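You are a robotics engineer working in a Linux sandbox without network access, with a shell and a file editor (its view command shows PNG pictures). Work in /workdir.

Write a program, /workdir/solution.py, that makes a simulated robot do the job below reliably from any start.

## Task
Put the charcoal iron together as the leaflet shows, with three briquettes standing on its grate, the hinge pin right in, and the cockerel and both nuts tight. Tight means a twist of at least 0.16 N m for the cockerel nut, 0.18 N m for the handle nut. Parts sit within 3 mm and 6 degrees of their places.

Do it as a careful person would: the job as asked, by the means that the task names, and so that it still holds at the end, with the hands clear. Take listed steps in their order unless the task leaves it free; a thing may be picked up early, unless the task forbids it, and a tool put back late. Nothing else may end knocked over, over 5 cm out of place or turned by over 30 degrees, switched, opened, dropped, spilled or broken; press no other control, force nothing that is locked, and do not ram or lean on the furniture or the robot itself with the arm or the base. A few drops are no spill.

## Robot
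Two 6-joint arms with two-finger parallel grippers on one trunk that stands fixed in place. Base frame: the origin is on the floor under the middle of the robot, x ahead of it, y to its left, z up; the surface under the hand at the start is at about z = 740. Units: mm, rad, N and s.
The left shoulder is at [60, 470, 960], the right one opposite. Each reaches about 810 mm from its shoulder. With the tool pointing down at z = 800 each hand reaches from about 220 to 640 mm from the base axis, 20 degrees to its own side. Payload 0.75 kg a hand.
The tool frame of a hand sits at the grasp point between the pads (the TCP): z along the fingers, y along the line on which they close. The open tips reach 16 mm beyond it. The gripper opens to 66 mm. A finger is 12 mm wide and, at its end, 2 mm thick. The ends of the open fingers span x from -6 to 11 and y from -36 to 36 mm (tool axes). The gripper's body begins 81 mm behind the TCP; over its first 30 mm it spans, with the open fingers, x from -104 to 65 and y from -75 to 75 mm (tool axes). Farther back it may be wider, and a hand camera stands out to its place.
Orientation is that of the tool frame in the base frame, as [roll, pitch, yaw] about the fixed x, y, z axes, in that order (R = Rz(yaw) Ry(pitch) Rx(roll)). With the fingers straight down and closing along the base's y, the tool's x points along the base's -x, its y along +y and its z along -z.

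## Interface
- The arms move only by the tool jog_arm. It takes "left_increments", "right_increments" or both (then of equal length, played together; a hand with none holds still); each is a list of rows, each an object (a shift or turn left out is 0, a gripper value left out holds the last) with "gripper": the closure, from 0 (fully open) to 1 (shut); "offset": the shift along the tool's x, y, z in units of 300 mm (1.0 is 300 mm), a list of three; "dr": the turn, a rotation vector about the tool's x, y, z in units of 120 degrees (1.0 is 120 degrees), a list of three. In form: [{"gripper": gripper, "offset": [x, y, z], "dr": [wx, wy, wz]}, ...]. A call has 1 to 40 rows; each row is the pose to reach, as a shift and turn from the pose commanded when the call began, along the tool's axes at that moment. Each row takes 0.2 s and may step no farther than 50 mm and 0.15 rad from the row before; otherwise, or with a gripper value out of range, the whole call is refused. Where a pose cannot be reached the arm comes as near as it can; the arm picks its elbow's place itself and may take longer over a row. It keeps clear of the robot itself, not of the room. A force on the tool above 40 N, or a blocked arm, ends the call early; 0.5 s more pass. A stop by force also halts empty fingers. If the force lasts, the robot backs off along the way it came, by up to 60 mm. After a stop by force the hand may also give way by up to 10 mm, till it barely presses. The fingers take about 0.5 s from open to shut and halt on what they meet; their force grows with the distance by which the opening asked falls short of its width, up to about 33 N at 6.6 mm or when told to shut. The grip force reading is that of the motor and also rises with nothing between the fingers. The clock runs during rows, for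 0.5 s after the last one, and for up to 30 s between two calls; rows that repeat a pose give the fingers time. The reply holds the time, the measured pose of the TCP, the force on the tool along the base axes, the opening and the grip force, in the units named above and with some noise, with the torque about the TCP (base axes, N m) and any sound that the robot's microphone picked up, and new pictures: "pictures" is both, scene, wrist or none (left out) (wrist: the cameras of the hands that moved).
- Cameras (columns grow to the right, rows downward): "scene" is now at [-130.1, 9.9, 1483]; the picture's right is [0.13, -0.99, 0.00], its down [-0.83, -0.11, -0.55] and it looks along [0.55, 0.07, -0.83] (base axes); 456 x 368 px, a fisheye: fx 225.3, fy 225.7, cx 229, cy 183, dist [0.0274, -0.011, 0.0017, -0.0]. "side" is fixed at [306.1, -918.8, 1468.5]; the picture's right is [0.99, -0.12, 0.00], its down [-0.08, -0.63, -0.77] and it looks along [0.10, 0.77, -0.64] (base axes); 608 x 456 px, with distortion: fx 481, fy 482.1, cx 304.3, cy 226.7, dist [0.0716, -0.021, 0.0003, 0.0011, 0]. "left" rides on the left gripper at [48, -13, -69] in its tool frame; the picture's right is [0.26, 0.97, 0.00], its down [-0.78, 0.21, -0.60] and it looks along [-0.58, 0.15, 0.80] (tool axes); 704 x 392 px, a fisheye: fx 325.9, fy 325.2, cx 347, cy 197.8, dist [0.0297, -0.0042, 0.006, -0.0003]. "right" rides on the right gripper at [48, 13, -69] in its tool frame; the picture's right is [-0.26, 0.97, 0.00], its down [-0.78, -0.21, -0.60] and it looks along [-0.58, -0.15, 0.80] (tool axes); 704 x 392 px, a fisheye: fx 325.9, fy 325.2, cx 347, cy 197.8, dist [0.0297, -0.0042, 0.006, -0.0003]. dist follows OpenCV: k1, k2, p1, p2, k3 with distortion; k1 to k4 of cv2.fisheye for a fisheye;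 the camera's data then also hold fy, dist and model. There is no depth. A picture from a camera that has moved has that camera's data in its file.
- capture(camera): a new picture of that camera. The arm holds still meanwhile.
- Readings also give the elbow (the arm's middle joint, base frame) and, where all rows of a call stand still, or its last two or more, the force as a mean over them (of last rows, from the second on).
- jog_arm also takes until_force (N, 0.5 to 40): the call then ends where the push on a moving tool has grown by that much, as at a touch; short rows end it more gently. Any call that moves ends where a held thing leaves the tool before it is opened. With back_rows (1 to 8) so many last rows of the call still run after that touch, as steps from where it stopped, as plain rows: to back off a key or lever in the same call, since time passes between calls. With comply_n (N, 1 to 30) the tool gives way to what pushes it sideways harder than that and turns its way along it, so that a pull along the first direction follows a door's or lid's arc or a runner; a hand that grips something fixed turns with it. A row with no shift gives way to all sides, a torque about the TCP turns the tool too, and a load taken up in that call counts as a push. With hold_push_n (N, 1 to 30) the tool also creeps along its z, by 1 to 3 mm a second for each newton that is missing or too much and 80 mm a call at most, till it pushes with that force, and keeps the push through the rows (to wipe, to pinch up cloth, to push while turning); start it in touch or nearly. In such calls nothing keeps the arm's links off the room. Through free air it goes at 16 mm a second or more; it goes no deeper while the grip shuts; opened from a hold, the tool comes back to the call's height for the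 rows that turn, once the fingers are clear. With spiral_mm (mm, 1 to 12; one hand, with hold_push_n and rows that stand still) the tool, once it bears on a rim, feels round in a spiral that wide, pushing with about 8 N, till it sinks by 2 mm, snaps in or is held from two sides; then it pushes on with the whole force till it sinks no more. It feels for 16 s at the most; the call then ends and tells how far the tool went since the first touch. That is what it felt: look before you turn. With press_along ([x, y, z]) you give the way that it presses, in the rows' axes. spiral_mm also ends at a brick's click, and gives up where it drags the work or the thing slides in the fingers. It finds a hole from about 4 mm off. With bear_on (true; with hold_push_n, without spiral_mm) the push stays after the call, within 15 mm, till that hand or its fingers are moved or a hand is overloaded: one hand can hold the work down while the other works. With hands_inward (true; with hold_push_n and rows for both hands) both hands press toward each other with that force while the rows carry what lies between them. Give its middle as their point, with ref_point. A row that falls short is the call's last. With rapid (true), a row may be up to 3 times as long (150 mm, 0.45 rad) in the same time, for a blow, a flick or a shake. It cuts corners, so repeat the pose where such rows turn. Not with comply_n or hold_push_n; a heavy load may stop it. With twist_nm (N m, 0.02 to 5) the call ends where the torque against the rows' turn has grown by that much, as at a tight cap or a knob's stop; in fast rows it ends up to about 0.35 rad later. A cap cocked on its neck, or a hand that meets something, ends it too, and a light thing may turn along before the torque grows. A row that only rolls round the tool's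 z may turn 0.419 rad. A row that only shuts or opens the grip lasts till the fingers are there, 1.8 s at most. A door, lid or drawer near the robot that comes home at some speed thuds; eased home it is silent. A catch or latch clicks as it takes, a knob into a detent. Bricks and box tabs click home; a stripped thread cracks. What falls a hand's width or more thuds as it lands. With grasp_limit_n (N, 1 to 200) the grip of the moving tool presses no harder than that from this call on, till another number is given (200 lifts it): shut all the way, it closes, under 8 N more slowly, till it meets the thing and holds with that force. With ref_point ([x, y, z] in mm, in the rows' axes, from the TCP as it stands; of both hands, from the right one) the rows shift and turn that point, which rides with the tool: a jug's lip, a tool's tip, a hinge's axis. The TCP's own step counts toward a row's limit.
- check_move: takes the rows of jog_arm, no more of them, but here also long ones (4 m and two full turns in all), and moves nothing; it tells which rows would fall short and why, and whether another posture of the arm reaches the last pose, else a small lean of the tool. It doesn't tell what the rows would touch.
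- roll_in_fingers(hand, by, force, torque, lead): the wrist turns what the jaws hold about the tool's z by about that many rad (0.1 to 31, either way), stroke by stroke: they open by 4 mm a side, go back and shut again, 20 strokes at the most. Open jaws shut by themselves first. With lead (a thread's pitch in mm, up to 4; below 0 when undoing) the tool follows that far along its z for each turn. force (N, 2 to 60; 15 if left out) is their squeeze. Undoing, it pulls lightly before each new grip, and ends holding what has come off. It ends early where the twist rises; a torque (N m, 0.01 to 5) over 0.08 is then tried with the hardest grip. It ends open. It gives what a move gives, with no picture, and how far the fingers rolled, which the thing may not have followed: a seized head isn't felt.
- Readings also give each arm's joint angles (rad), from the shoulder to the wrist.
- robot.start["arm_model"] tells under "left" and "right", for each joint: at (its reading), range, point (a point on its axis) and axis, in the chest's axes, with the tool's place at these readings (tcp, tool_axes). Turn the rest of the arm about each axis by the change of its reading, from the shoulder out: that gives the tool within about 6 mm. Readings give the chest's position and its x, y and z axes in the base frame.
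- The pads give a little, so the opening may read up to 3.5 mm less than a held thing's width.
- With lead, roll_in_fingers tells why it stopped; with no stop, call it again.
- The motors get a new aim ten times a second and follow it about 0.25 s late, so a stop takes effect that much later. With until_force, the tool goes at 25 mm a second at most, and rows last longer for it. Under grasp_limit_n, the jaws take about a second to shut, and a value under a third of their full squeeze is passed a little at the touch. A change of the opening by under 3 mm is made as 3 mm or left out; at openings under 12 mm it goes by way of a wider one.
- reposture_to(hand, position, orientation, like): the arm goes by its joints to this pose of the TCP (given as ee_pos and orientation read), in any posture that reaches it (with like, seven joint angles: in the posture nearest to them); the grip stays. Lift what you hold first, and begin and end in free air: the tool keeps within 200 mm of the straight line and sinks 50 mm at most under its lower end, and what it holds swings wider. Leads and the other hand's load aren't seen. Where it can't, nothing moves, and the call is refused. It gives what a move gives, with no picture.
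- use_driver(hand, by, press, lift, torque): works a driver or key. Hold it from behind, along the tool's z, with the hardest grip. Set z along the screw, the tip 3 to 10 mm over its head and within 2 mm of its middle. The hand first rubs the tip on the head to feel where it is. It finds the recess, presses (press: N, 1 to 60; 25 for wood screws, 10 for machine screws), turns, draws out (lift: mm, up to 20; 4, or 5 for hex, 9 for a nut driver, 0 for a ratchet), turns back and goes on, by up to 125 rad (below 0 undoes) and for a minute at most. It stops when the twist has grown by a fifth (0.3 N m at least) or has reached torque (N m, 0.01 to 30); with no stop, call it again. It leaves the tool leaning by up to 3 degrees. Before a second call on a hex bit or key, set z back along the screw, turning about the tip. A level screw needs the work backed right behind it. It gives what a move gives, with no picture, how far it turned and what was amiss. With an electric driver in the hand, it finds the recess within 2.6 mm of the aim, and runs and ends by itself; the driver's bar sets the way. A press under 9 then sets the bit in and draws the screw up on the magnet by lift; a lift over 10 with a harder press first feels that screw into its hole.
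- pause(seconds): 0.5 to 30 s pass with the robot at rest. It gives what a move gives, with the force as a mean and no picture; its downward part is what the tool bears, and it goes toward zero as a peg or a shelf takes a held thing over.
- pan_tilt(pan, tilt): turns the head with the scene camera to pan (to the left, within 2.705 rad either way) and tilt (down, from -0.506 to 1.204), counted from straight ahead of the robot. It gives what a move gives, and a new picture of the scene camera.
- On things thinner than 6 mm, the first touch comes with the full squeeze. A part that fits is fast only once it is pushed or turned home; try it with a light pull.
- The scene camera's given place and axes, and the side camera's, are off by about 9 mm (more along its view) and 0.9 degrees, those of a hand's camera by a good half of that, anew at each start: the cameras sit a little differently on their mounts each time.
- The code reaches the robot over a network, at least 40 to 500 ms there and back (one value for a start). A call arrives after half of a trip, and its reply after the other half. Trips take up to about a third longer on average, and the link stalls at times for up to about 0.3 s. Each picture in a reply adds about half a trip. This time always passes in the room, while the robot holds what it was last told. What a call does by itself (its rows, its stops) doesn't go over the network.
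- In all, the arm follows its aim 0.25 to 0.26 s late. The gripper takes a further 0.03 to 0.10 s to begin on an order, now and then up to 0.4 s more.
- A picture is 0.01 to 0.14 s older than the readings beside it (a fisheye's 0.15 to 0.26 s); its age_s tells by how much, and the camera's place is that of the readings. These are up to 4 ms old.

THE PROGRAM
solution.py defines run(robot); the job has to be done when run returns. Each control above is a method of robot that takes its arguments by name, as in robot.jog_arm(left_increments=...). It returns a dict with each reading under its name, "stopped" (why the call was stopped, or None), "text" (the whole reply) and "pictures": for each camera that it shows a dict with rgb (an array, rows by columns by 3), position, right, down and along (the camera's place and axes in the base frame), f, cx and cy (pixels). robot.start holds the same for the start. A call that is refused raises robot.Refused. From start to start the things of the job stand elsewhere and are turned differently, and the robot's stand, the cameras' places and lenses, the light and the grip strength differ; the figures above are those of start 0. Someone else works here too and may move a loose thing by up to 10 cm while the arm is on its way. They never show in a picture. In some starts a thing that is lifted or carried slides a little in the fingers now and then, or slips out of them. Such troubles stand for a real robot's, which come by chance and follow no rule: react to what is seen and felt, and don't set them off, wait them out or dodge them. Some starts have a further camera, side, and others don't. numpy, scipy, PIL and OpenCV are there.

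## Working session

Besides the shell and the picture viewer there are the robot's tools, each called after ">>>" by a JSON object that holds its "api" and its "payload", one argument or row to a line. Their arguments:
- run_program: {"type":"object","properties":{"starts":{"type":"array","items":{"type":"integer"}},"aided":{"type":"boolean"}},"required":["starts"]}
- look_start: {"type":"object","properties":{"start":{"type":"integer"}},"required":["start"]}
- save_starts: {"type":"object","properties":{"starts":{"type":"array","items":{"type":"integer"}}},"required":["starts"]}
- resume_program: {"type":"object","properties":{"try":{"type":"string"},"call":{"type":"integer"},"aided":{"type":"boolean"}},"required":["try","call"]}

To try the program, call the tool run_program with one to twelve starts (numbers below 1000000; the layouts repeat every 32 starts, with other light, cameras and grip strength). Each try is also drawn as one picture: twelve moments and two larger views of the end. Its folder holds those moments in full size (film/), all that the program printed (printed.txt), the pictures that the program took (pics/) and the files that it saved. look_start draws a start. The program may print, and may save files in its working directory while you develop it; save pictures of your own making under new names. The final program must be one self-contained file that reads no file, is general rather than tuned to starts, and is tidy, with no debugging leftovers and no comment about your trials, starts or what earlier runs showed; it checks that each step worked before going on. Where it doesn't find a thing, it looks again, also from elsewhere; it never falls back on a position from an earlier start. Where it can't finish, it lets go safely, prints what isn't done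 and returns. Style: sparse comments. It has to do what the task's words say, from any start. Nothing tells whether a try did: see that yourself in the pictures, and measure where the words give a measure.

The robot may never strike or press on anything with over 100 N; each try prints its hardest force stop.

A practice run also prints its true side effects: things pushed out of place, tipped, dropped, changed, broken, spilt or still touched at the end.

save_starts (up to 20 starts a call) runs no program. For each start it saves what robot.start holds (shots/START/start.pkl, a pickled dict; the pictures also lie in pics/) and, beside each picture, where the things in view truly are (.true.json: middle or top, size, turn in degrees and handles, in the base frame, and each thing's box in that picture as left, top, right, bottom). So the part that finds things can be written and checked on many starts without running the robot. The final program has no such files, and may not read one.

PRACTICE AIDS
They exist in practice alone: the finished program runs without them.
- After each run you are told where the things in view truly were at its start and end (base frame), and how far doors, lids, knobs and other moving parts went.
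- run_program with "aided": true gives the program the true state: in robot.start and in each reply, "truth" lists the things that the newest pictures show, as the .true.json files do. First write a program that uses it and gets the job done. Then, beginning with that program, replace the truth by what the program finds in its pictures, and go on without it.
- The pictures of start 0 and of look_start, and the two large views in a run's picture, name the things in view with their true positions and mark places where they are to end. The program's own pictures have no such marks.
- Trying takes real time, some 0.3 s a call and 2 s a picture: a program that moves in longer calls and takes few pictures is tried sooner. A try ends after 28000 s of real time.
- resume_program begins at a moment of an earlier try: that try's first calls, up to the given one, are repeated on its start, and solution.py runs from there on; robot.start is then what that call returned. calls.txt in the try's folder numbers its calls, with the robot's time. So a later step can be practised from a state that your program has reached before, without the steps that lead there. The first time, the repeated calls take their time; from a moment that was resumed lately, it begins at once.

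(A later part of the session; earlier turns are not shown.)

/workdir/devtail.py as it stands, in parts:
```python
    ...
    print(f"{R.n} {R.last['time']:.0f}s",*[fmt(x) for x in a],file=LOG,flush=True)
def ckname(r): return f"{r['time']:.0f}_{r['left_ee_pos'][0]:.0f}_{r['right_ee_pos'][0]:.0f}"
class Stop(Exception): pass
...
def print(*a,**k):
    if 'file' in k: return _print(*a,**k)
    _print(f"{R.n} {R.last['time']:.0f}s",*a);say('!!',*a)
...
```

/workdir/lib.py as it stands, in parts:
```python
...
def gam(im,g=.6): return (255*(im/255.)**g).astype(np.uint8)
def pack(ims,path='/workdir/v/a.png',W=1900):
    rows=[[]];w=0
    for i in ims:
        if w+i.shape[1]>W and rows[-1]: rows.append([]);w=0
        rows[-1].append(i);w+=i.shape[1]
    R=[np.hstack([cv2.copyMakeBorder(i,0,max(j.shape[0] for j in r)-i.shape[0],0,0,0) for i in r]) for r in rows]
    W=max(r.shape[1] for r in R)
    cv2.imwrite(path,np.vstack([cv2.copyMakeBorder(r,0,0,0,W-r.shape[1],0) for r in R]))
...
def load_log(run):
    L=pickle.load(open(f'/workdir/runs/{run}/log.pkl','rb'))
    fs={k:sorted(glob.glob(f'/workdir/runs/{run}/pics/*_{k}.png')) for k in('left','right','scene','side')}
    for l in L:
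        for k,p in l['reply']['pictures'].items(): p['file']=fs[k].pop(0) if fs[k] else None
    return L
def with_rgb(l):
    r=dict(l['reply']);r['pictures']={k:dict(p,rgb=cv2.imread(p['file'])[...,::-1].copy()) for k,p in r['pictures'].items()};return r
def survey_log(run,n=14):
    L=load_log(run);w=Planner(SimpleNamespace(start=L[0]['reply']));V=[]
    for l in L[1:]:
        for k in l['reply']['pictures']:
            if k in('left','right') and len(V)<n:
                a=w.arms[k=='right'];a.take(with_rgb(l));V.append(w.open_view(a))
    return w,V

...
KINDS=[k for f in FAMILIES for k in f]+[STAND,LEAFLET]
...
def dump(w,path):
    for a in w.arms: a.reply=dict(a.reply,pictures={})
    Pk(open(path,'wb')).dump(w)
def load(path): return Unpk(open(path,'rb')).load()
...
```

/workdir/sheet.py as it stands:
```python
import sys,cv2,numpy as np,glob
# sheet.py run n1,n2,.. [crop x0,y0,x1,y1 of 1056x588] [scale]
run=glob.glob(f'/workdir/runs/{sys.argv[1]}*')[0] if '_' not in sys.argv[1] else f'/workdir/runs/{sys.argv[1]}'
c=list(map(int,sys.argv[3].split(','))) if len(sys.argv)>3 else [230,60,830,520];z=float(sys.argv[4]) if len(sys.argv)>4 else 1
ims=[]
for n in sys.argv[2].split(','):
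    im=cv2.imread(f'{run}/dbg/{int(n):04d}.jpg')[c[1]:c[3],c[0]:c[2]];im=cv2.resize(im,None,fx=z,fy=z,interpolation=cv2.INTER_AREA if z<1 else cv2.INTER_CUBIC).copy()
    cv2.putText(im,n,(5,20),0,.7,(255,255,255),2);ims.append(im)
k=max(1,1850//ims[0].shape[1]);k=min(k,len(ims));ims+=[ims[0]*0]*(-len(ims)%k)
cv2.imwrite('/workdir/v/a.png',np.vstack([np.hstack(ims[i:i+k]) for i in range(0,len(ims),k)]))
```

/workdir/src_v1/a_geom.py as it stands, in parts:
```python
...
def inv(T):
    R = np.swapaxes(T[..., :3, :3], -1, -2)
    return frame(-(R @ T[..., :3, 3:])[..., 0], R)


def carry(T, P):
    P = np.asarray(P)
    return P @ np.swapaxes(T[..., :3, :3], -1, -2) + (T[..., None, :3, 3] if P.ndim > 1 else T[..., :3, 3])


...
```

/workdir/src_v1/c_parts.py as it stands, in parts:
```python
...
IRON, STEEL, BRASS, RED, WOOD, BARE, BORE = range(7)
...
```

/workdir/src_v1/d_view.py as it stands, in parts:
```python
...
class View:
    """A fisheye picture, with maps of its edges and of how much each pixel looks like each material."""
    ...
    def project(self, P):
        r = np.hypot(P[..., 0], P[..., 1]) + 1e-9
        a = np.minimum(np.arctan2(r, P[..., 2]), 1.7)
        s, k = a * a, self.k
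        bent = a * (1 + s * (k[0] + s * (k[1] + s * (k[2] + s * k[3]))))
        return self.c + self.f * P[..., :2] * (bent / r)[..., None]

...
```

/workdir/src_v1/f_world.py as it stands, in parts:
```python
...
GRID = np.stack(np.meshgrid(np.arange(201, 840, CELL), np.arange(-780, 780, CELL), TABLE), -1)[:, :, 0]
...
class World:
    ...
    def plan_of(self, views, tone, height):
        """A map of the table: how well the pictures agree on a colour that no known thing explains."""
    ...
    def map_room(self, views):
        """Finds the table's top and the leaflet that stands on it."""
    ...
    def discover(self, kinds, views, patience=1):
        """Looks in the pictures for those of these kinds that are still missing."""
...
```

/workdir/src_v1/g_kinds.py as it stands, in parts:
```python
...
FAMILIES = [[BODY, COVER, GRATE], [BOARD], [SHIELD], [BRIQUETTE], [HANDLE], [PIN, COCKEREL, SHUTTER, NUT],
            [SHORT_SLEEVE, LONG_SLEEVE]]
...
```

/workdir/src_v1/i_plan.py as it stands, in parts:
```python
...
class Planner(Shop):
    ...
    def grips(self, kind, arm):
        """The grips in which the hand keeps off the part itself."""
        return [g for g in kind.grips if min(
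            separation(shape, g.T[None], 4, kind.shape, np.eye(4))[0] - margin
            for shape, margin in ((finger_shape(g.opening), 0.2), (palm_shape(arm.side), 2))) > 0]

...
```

View /workdir/v/a.png

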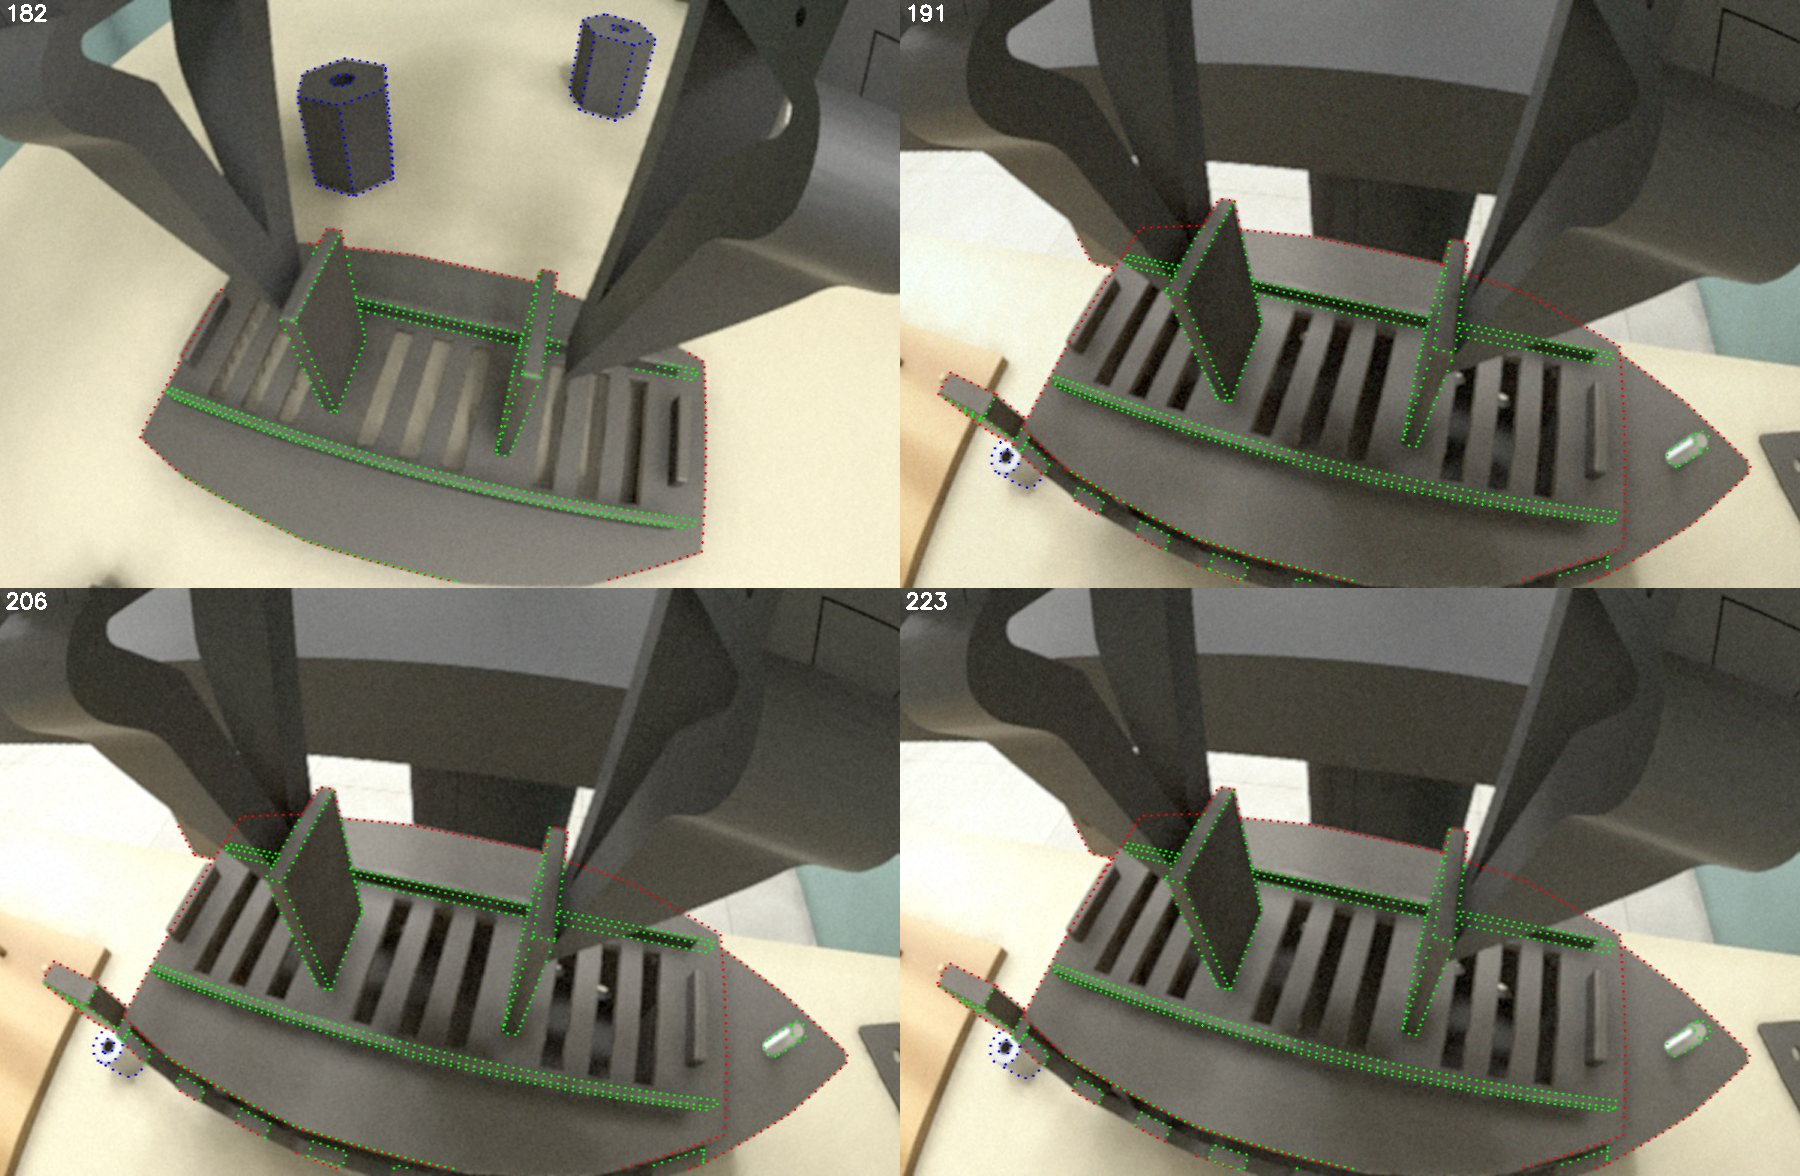

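```bash
cd /workdir; cat >> lib.py <<'E'
class Unpk2(Unpk):
    def persistent_load(s,p): return globals()[p[1]] if p[0]=='C' else KINDS[[k.name for k in KINDS].index(p[1][0])].grips[0] if p[0]=='G' else super().persistent_load(p)
def loadck(run,n): return Unpk2(open(f'/workdir/runs/{run}/ck/{n}.pkl','rb')).load()
def rectify(v,T,xs,ys,z,k=8):
    x,y=np.meshgrid(np.arange(xs[0],xs[1],1/k),np.arange(ys[1],ys[0],-1/k));uv=v.project(carry(T,np.dstack([x,y,0*x+z]).reshape(-1,3))).reshape(*x.shape,2)
    im=cv2.remap(gam(v.rgb)[...,::-1].copy(),np.float32(uv),None,cv2.INTER_CUBIC)
    for a in range(int(np.ceil(xs[0]/10))*10,xs[1],10): cv2.line(im,((a-xs[0])*k,0),((a-xs[0])*k,12),(0,0,255));cv2.putText(im,str(a),((a-xs[0])*k+2,24),0,.45,(0,0,255))
    for a in range(int(np.ceil(ys[0]/10))*10,ys[1],10): cv2.line(im,(0,(ys[1]-a)*k),(12,(ys[1]-a)*k),(0,0,255));cv2.putText(im,str(a),(14,(ys[1]-a)*k),0,.45,(0,0,255))
    return im
E
python3 - <<'E'
from lib import *
L=load_log('013_start2');w=loadck('013_start2',186);a=w.arms[0]
ims=[]
for n in (186,189):
    v=View(with_rgb(L[n])['pictures']['left']);T=inv(a.mount)@a.held.local
    ims.append(rectify(v,T,(-10,170),(-35,35),9.5,10))
    p=ims[-1][330:370].mean((0,2));d=np.gradient(cv2.GaussianBlur(p[:,None],(0,0),3)[:,0])
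    print([(round(i/10-10,1),round(d[i],1)) for i in range(1,len(d)-1) if abs(d[i])>1 and abs(d[i])>=max(abs(d[i-1]),abs(d[i+1]))].__repr__().replace('np.float64',''))
print(inv(T)[:3,3])
pack(ims)
E
```

```text
[(-7.7, (1.1)), (-1.5, (-4.9)), (2.5, (-3.1)), (7.1, (1.8)), (15.0, (-1.5)), (16.4, (7.0)), (20.7, (-5.7)), (26.9, (-2.2)), (28.2, (5.8)), (32.7, (-4.6)), (38.7, (-1.0)), (63.4, (5.6)), (68.6, (-4.9)), (75.2, (3.3)), (80.5, (-3.2)), (87.2, (1.2)), (92.5, (-3.0)), (96.9, (-1.0)), (99.6, (1.4)), (102.0, (1.1)), (105.7, (1.4)), (110.7, (5.4)), (116.0, (-7.6)), (117.1, (1.7)), (122.8, (4.1)), (127.8, (-6.0)), (128.9, (2.2)), (134.5, (8.8)), (139.8, (-11.8)), (140.9, (3.4)), (148.2, (-3.6)), (151.1, (5.8)), (155.1, (-1.0)), (159.8, (8.9))]
[(-8.6, (-1.0)), (-7.7, (1.4)), (-1.5, (-6.0)), (2.2, (-5.7)), (6.9, (4.8)), (15.2, (-5.2)), (18.5, (-1.0)), (20.3, (6.4)), (27.1, (-5.8)), (30.6, (-1.0)), (32.3, (6.9)), (38.7, (-3.0)), (42.1, (-1.3)), (55.1, (5.0)), (63.6, (-4.5)), (68.2, (7.7)), (75.0, (-6.7)), (80.3, (7.4)), (87.0, (-6.9)), (92.2, (8.5)), (99.7, (-2.6)), (101.1, (-2.0)), (105.9, (3.0)), (111.0, (-7.5)), (116.0, (6.6)), (122.9, (-6.3)), (127.6, (5.4)), (134.9, (-6.7)), (140.3, (4.3)), (148.1, (-3.2)), (151.0, (4.2)), (160.2, (1.2))]
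[ 94.82 -54.95 124.2 ]
```

View /workdir/v/a.png

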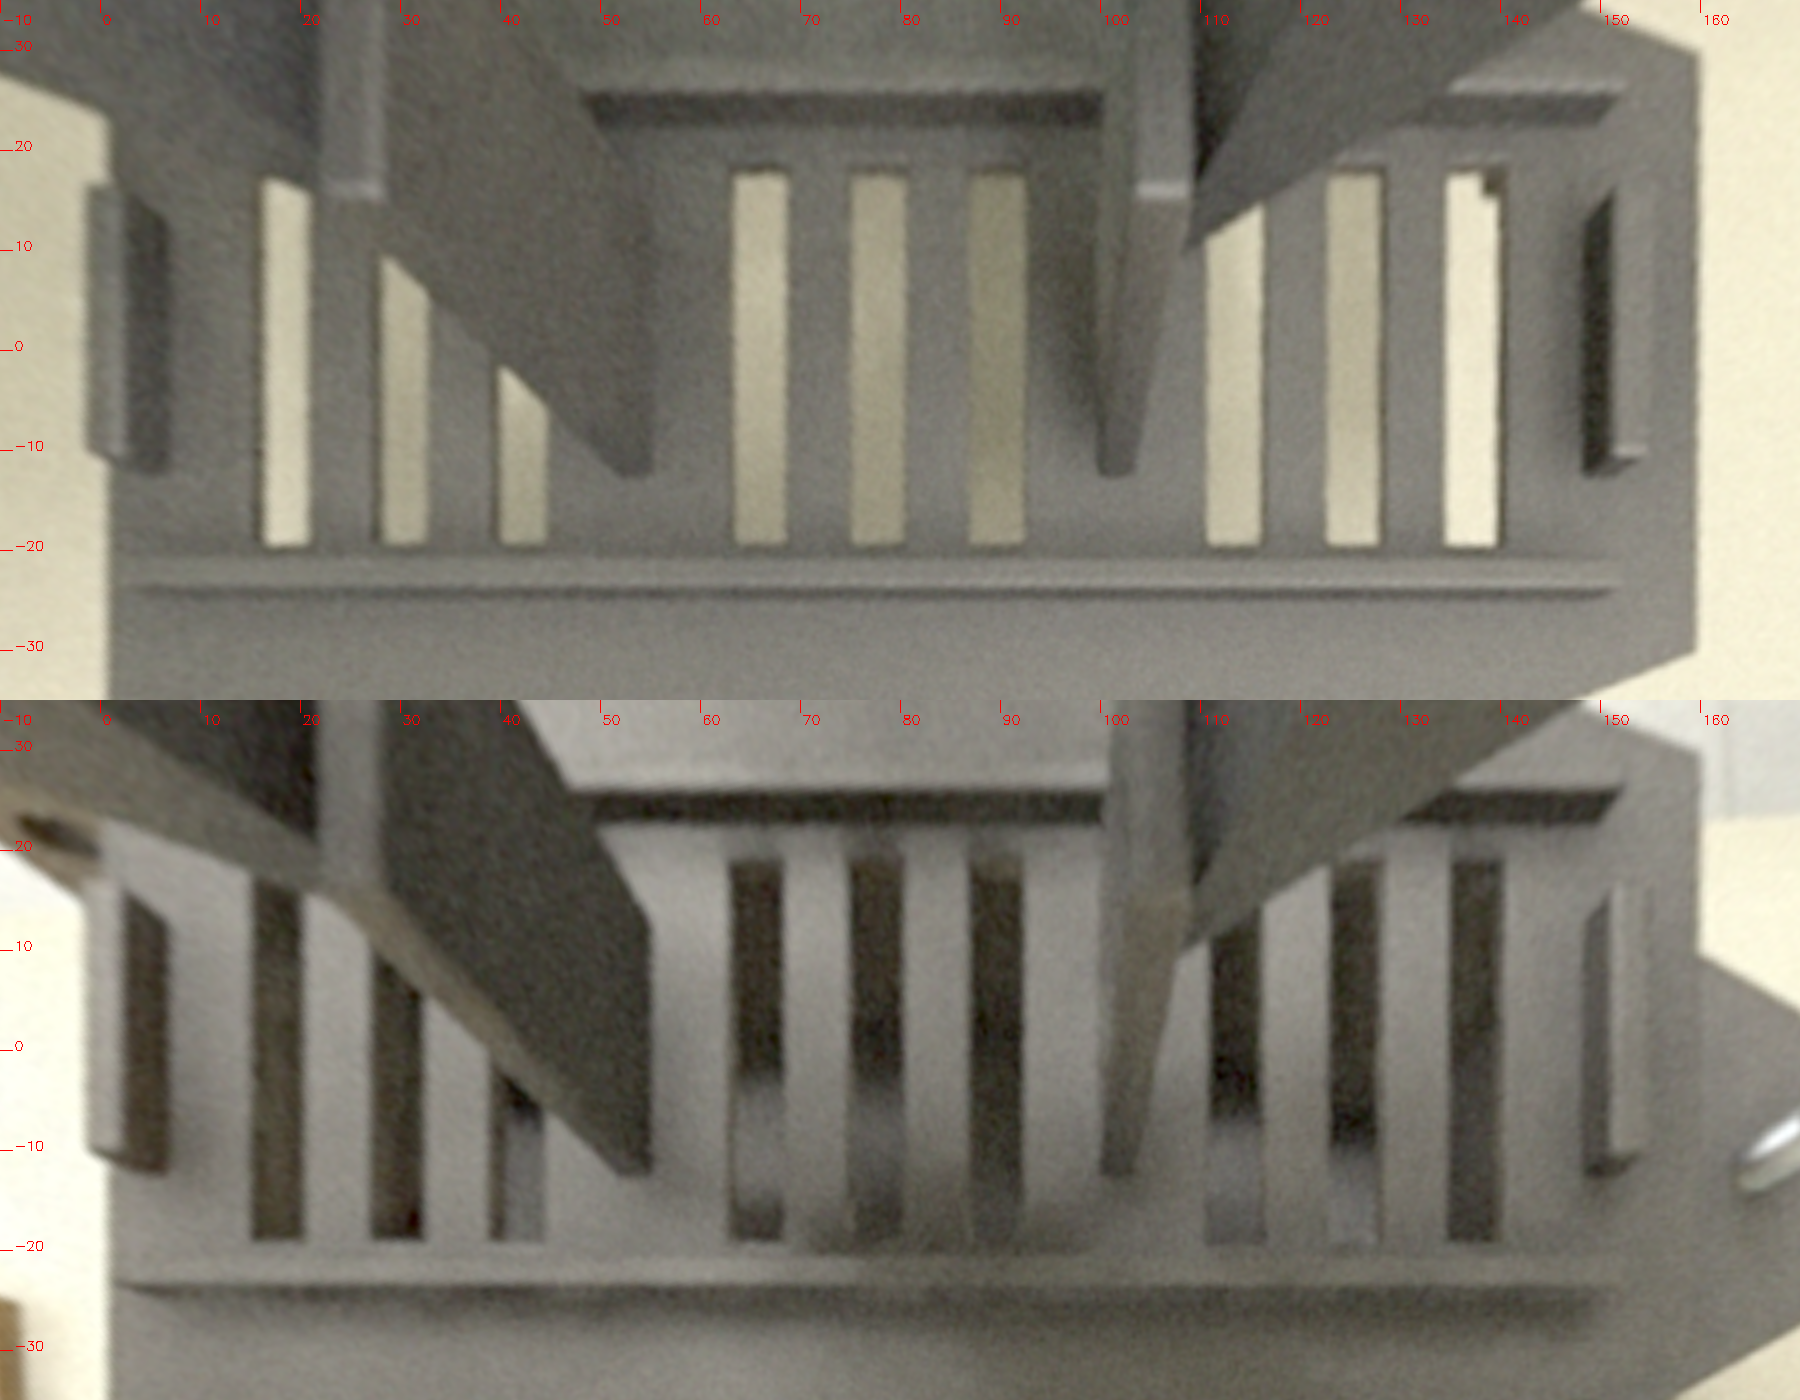

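```bash
cd /workdir; awk '$1>=84 && $1<=108' runs/013_start12/trace.txt | cut -c1-190; ls runs/013_start12/dbg | awk -F. '$1>=86 && $1<=108' | tr '\n' ' '
```

```text
85 319s look r long sleeve:0.58[-0.9  0.7 -0.4][ 0.7  0.6 -3.1]
86 321s look r long sleeve:0.69[0.1 0.5 0.4][ 0.3 -0.1  0.2]
87 323s look r long sleeve:0.73[0.3 0.4 0. ][ 0.2 -0.  -0.1]
88 326s home r gap25.5 F[0. 1. 2.] [ 0.1 -0.4 -0.1]
89 327s close r gap15.0 F[1. 1. 3.] w16.2
90 330s look r long sleeve:0.67[0.1 0.2 0.1][0.2 0.4 0.7]
90 330s plan long sleeve[ 361. -104.  810.] r15@[ 361. -104.] r15@[ 280. -210.]
92 339s look r long sleeve:0.60[-0.1  0.1 -0.7][-0.1 -0.  -0.2]
94 343s bear r gap15.0 F[ 1.  1. 10.] -0.2 [-0.3  0.2 -1.8]
97 348s look r long sleeve:-
97 348s lost long sleeve[ 280. -210.  759.]
97 348s == CK 0 cpu51
98 355s identify missing ['long sleeve']
99 361s identify missing ['long sleeve']
100 366s identify missing ['long sleeve']
102 378s identify missing ['long sleeve']
104 387s identify missing []
104 387s drags [470.   8.]83 r[68. 52.]n10->[325. -31.]83c1
104 387s plan long sleeve[ 279. -100.  748.] r45@[ 279. -100.] r45@[ 280. -210.]
106 400s look r long sleeve:-
106 400s lost long sleeve[ 279. -100.  748.]
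106 400s !! Trouble: the long sleeve is not where it was
106 400s == CK 0 cpu63
108 409s identify missing []
108 409s drags [470.   8.]83 r[68. 52.]n10->[325. -31.]83c1
108 409s plan long sleeve[ 277. -126.  748.] r45@[ 277. -126.] r45@[ 280. -210.]
0086.jpg 0087.jpg 0090.jpg 0092.jpg 0097.jpg 0106.jpg 
```

```bash
cd /workdir; python3 sheet.py 013_start12 87,90,92,97,106 230,60,830,520 1; python3 - <<'E'
from lib import *
L=load_log('013_start12')
for l in L[92:98]:
    r=l['reply'];print(l['n'],r['time'],np.round(r['right_ee_pos'],1),r['right_finger_gap'],r['text'][-120:].replace('\n',' ') if 'sound' in r['text'] else '')
print(L[96]['reply'].keys())
E
```

```text
92 338.7 [ 281.5 -200.8  820. ] 15.0 
93 341.1 [ 282.1 -202.4  785.6] 15.0 
94 343.1 [ 281.9 -203.   778.4] 15.0 
95 344.4 [ 281.9 -203.   778.4] 15.0 
96 345.8 [ 281.8 -203.   778.4] 25.9 
97 348.4 [ 279.8 -203.1  825.8] 25.9 
dict_keys(['stopped', 'text', 'time', 'left_ee_pos', 'left_orientation', 'left_wrist_force', 'left_mean force', 'left_ft_torque', 'left_finger_gap', 'left_gripper_force', 'left_joint angles', 'left_elbow', 'right_ee_pos', 'right_orientation', 'right_wrist_force', 'right_mean force', 'right_ft_torque', 'right_finger_gap', 'right_gripper_force', 'right_joint angles', 'right_elbow', "right joints allow a turn about the tool's z of", 'chest position', 'chest axes', 'head pan, tilt', 'heard', 'pictures'])
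```

View /workdir/v/a.png

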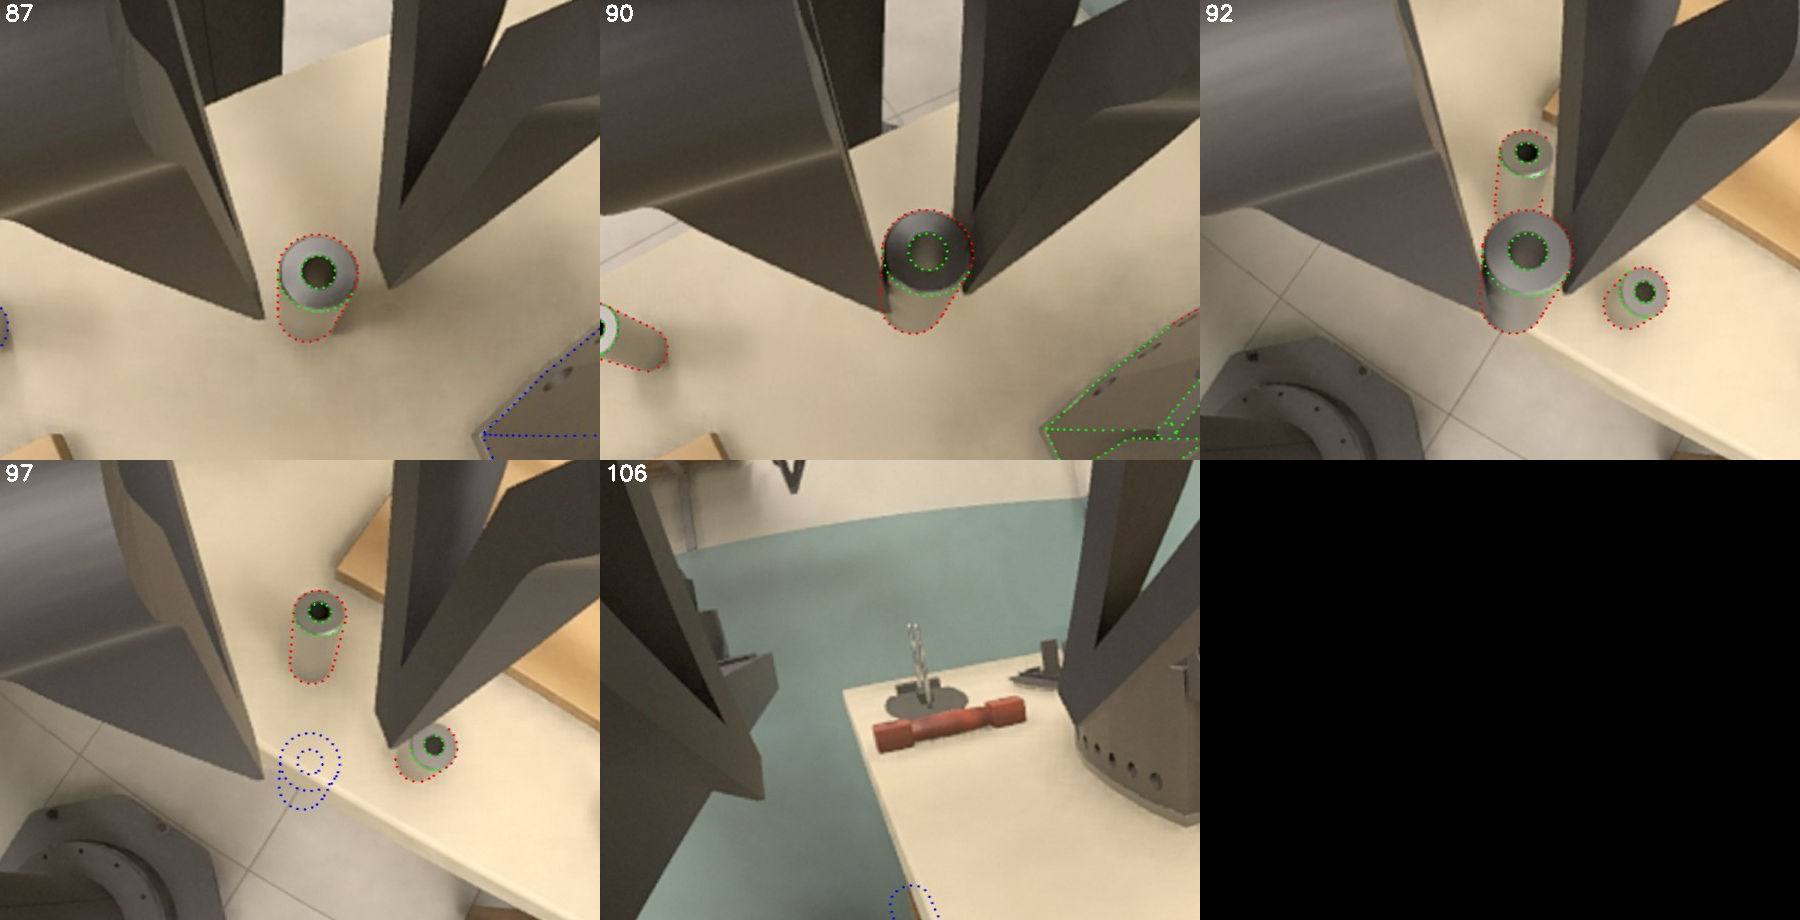

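```bash
cd /workdir; cat t6.py; cat > t15.py <<'E'
from lib import *
ims=[]
for run in sys.argv[1:]:
    w,V=survey_log(run)
    for f in FAMILIES[:2]: w.discover(f,V)
    w.map_room(V);b=w.plan_of(V,BARE,0)
    im=cv2.cvtColor(b,cv2.COLOR_GRAY2BGR);c=cv2.findContours(np.uint8(w.inland>0),0,1)[0];cv2.drawContours(im,c,-1,(0,0,255))
    ims.append(cv2.resize(im.transpose(1,0,2)[::-1,::-1],None,fx=1.8,fy=1.8));print(run,GRID[260,(w.inland[260]>0).argmax(),0],len(V))
    pickle.dump(b,open(f'/tmp/bare_{run}.pkl','wb'))
pack(ims)
E
export OMP_NUM_THREADS=1; python3 t15.py 013_start12 013_start1 013_start2 012_start4 012_start8 012_start27
```

```text
exec(open('/workdir/lib.py').read())
cv2.setNumThreads(1)
for p in sys.argv[1].split(','):
    st=int(p.split('start')[1]);DEBUG=len(sys.argv)>2
    t0=time.time();w,V=survey_log(p)
    for f in FAMILIES[:2]: w.discover(f,V)
    w.map_room(V);w.identify(V);w.identify(V,2)
    print(st,round(time.time()-t0),report(w,st),w.bounds[:,1],flush=True)
    for a in w.arms: a.robot=None
    dump(w,f'worlds/{st}.pkl')
013_start12 246.0 14
013_start1 201.0 14
013_start2 234.0 14
012_start4 237.0 14
012_start8 237.0 14
012_start27 288.0 14
```

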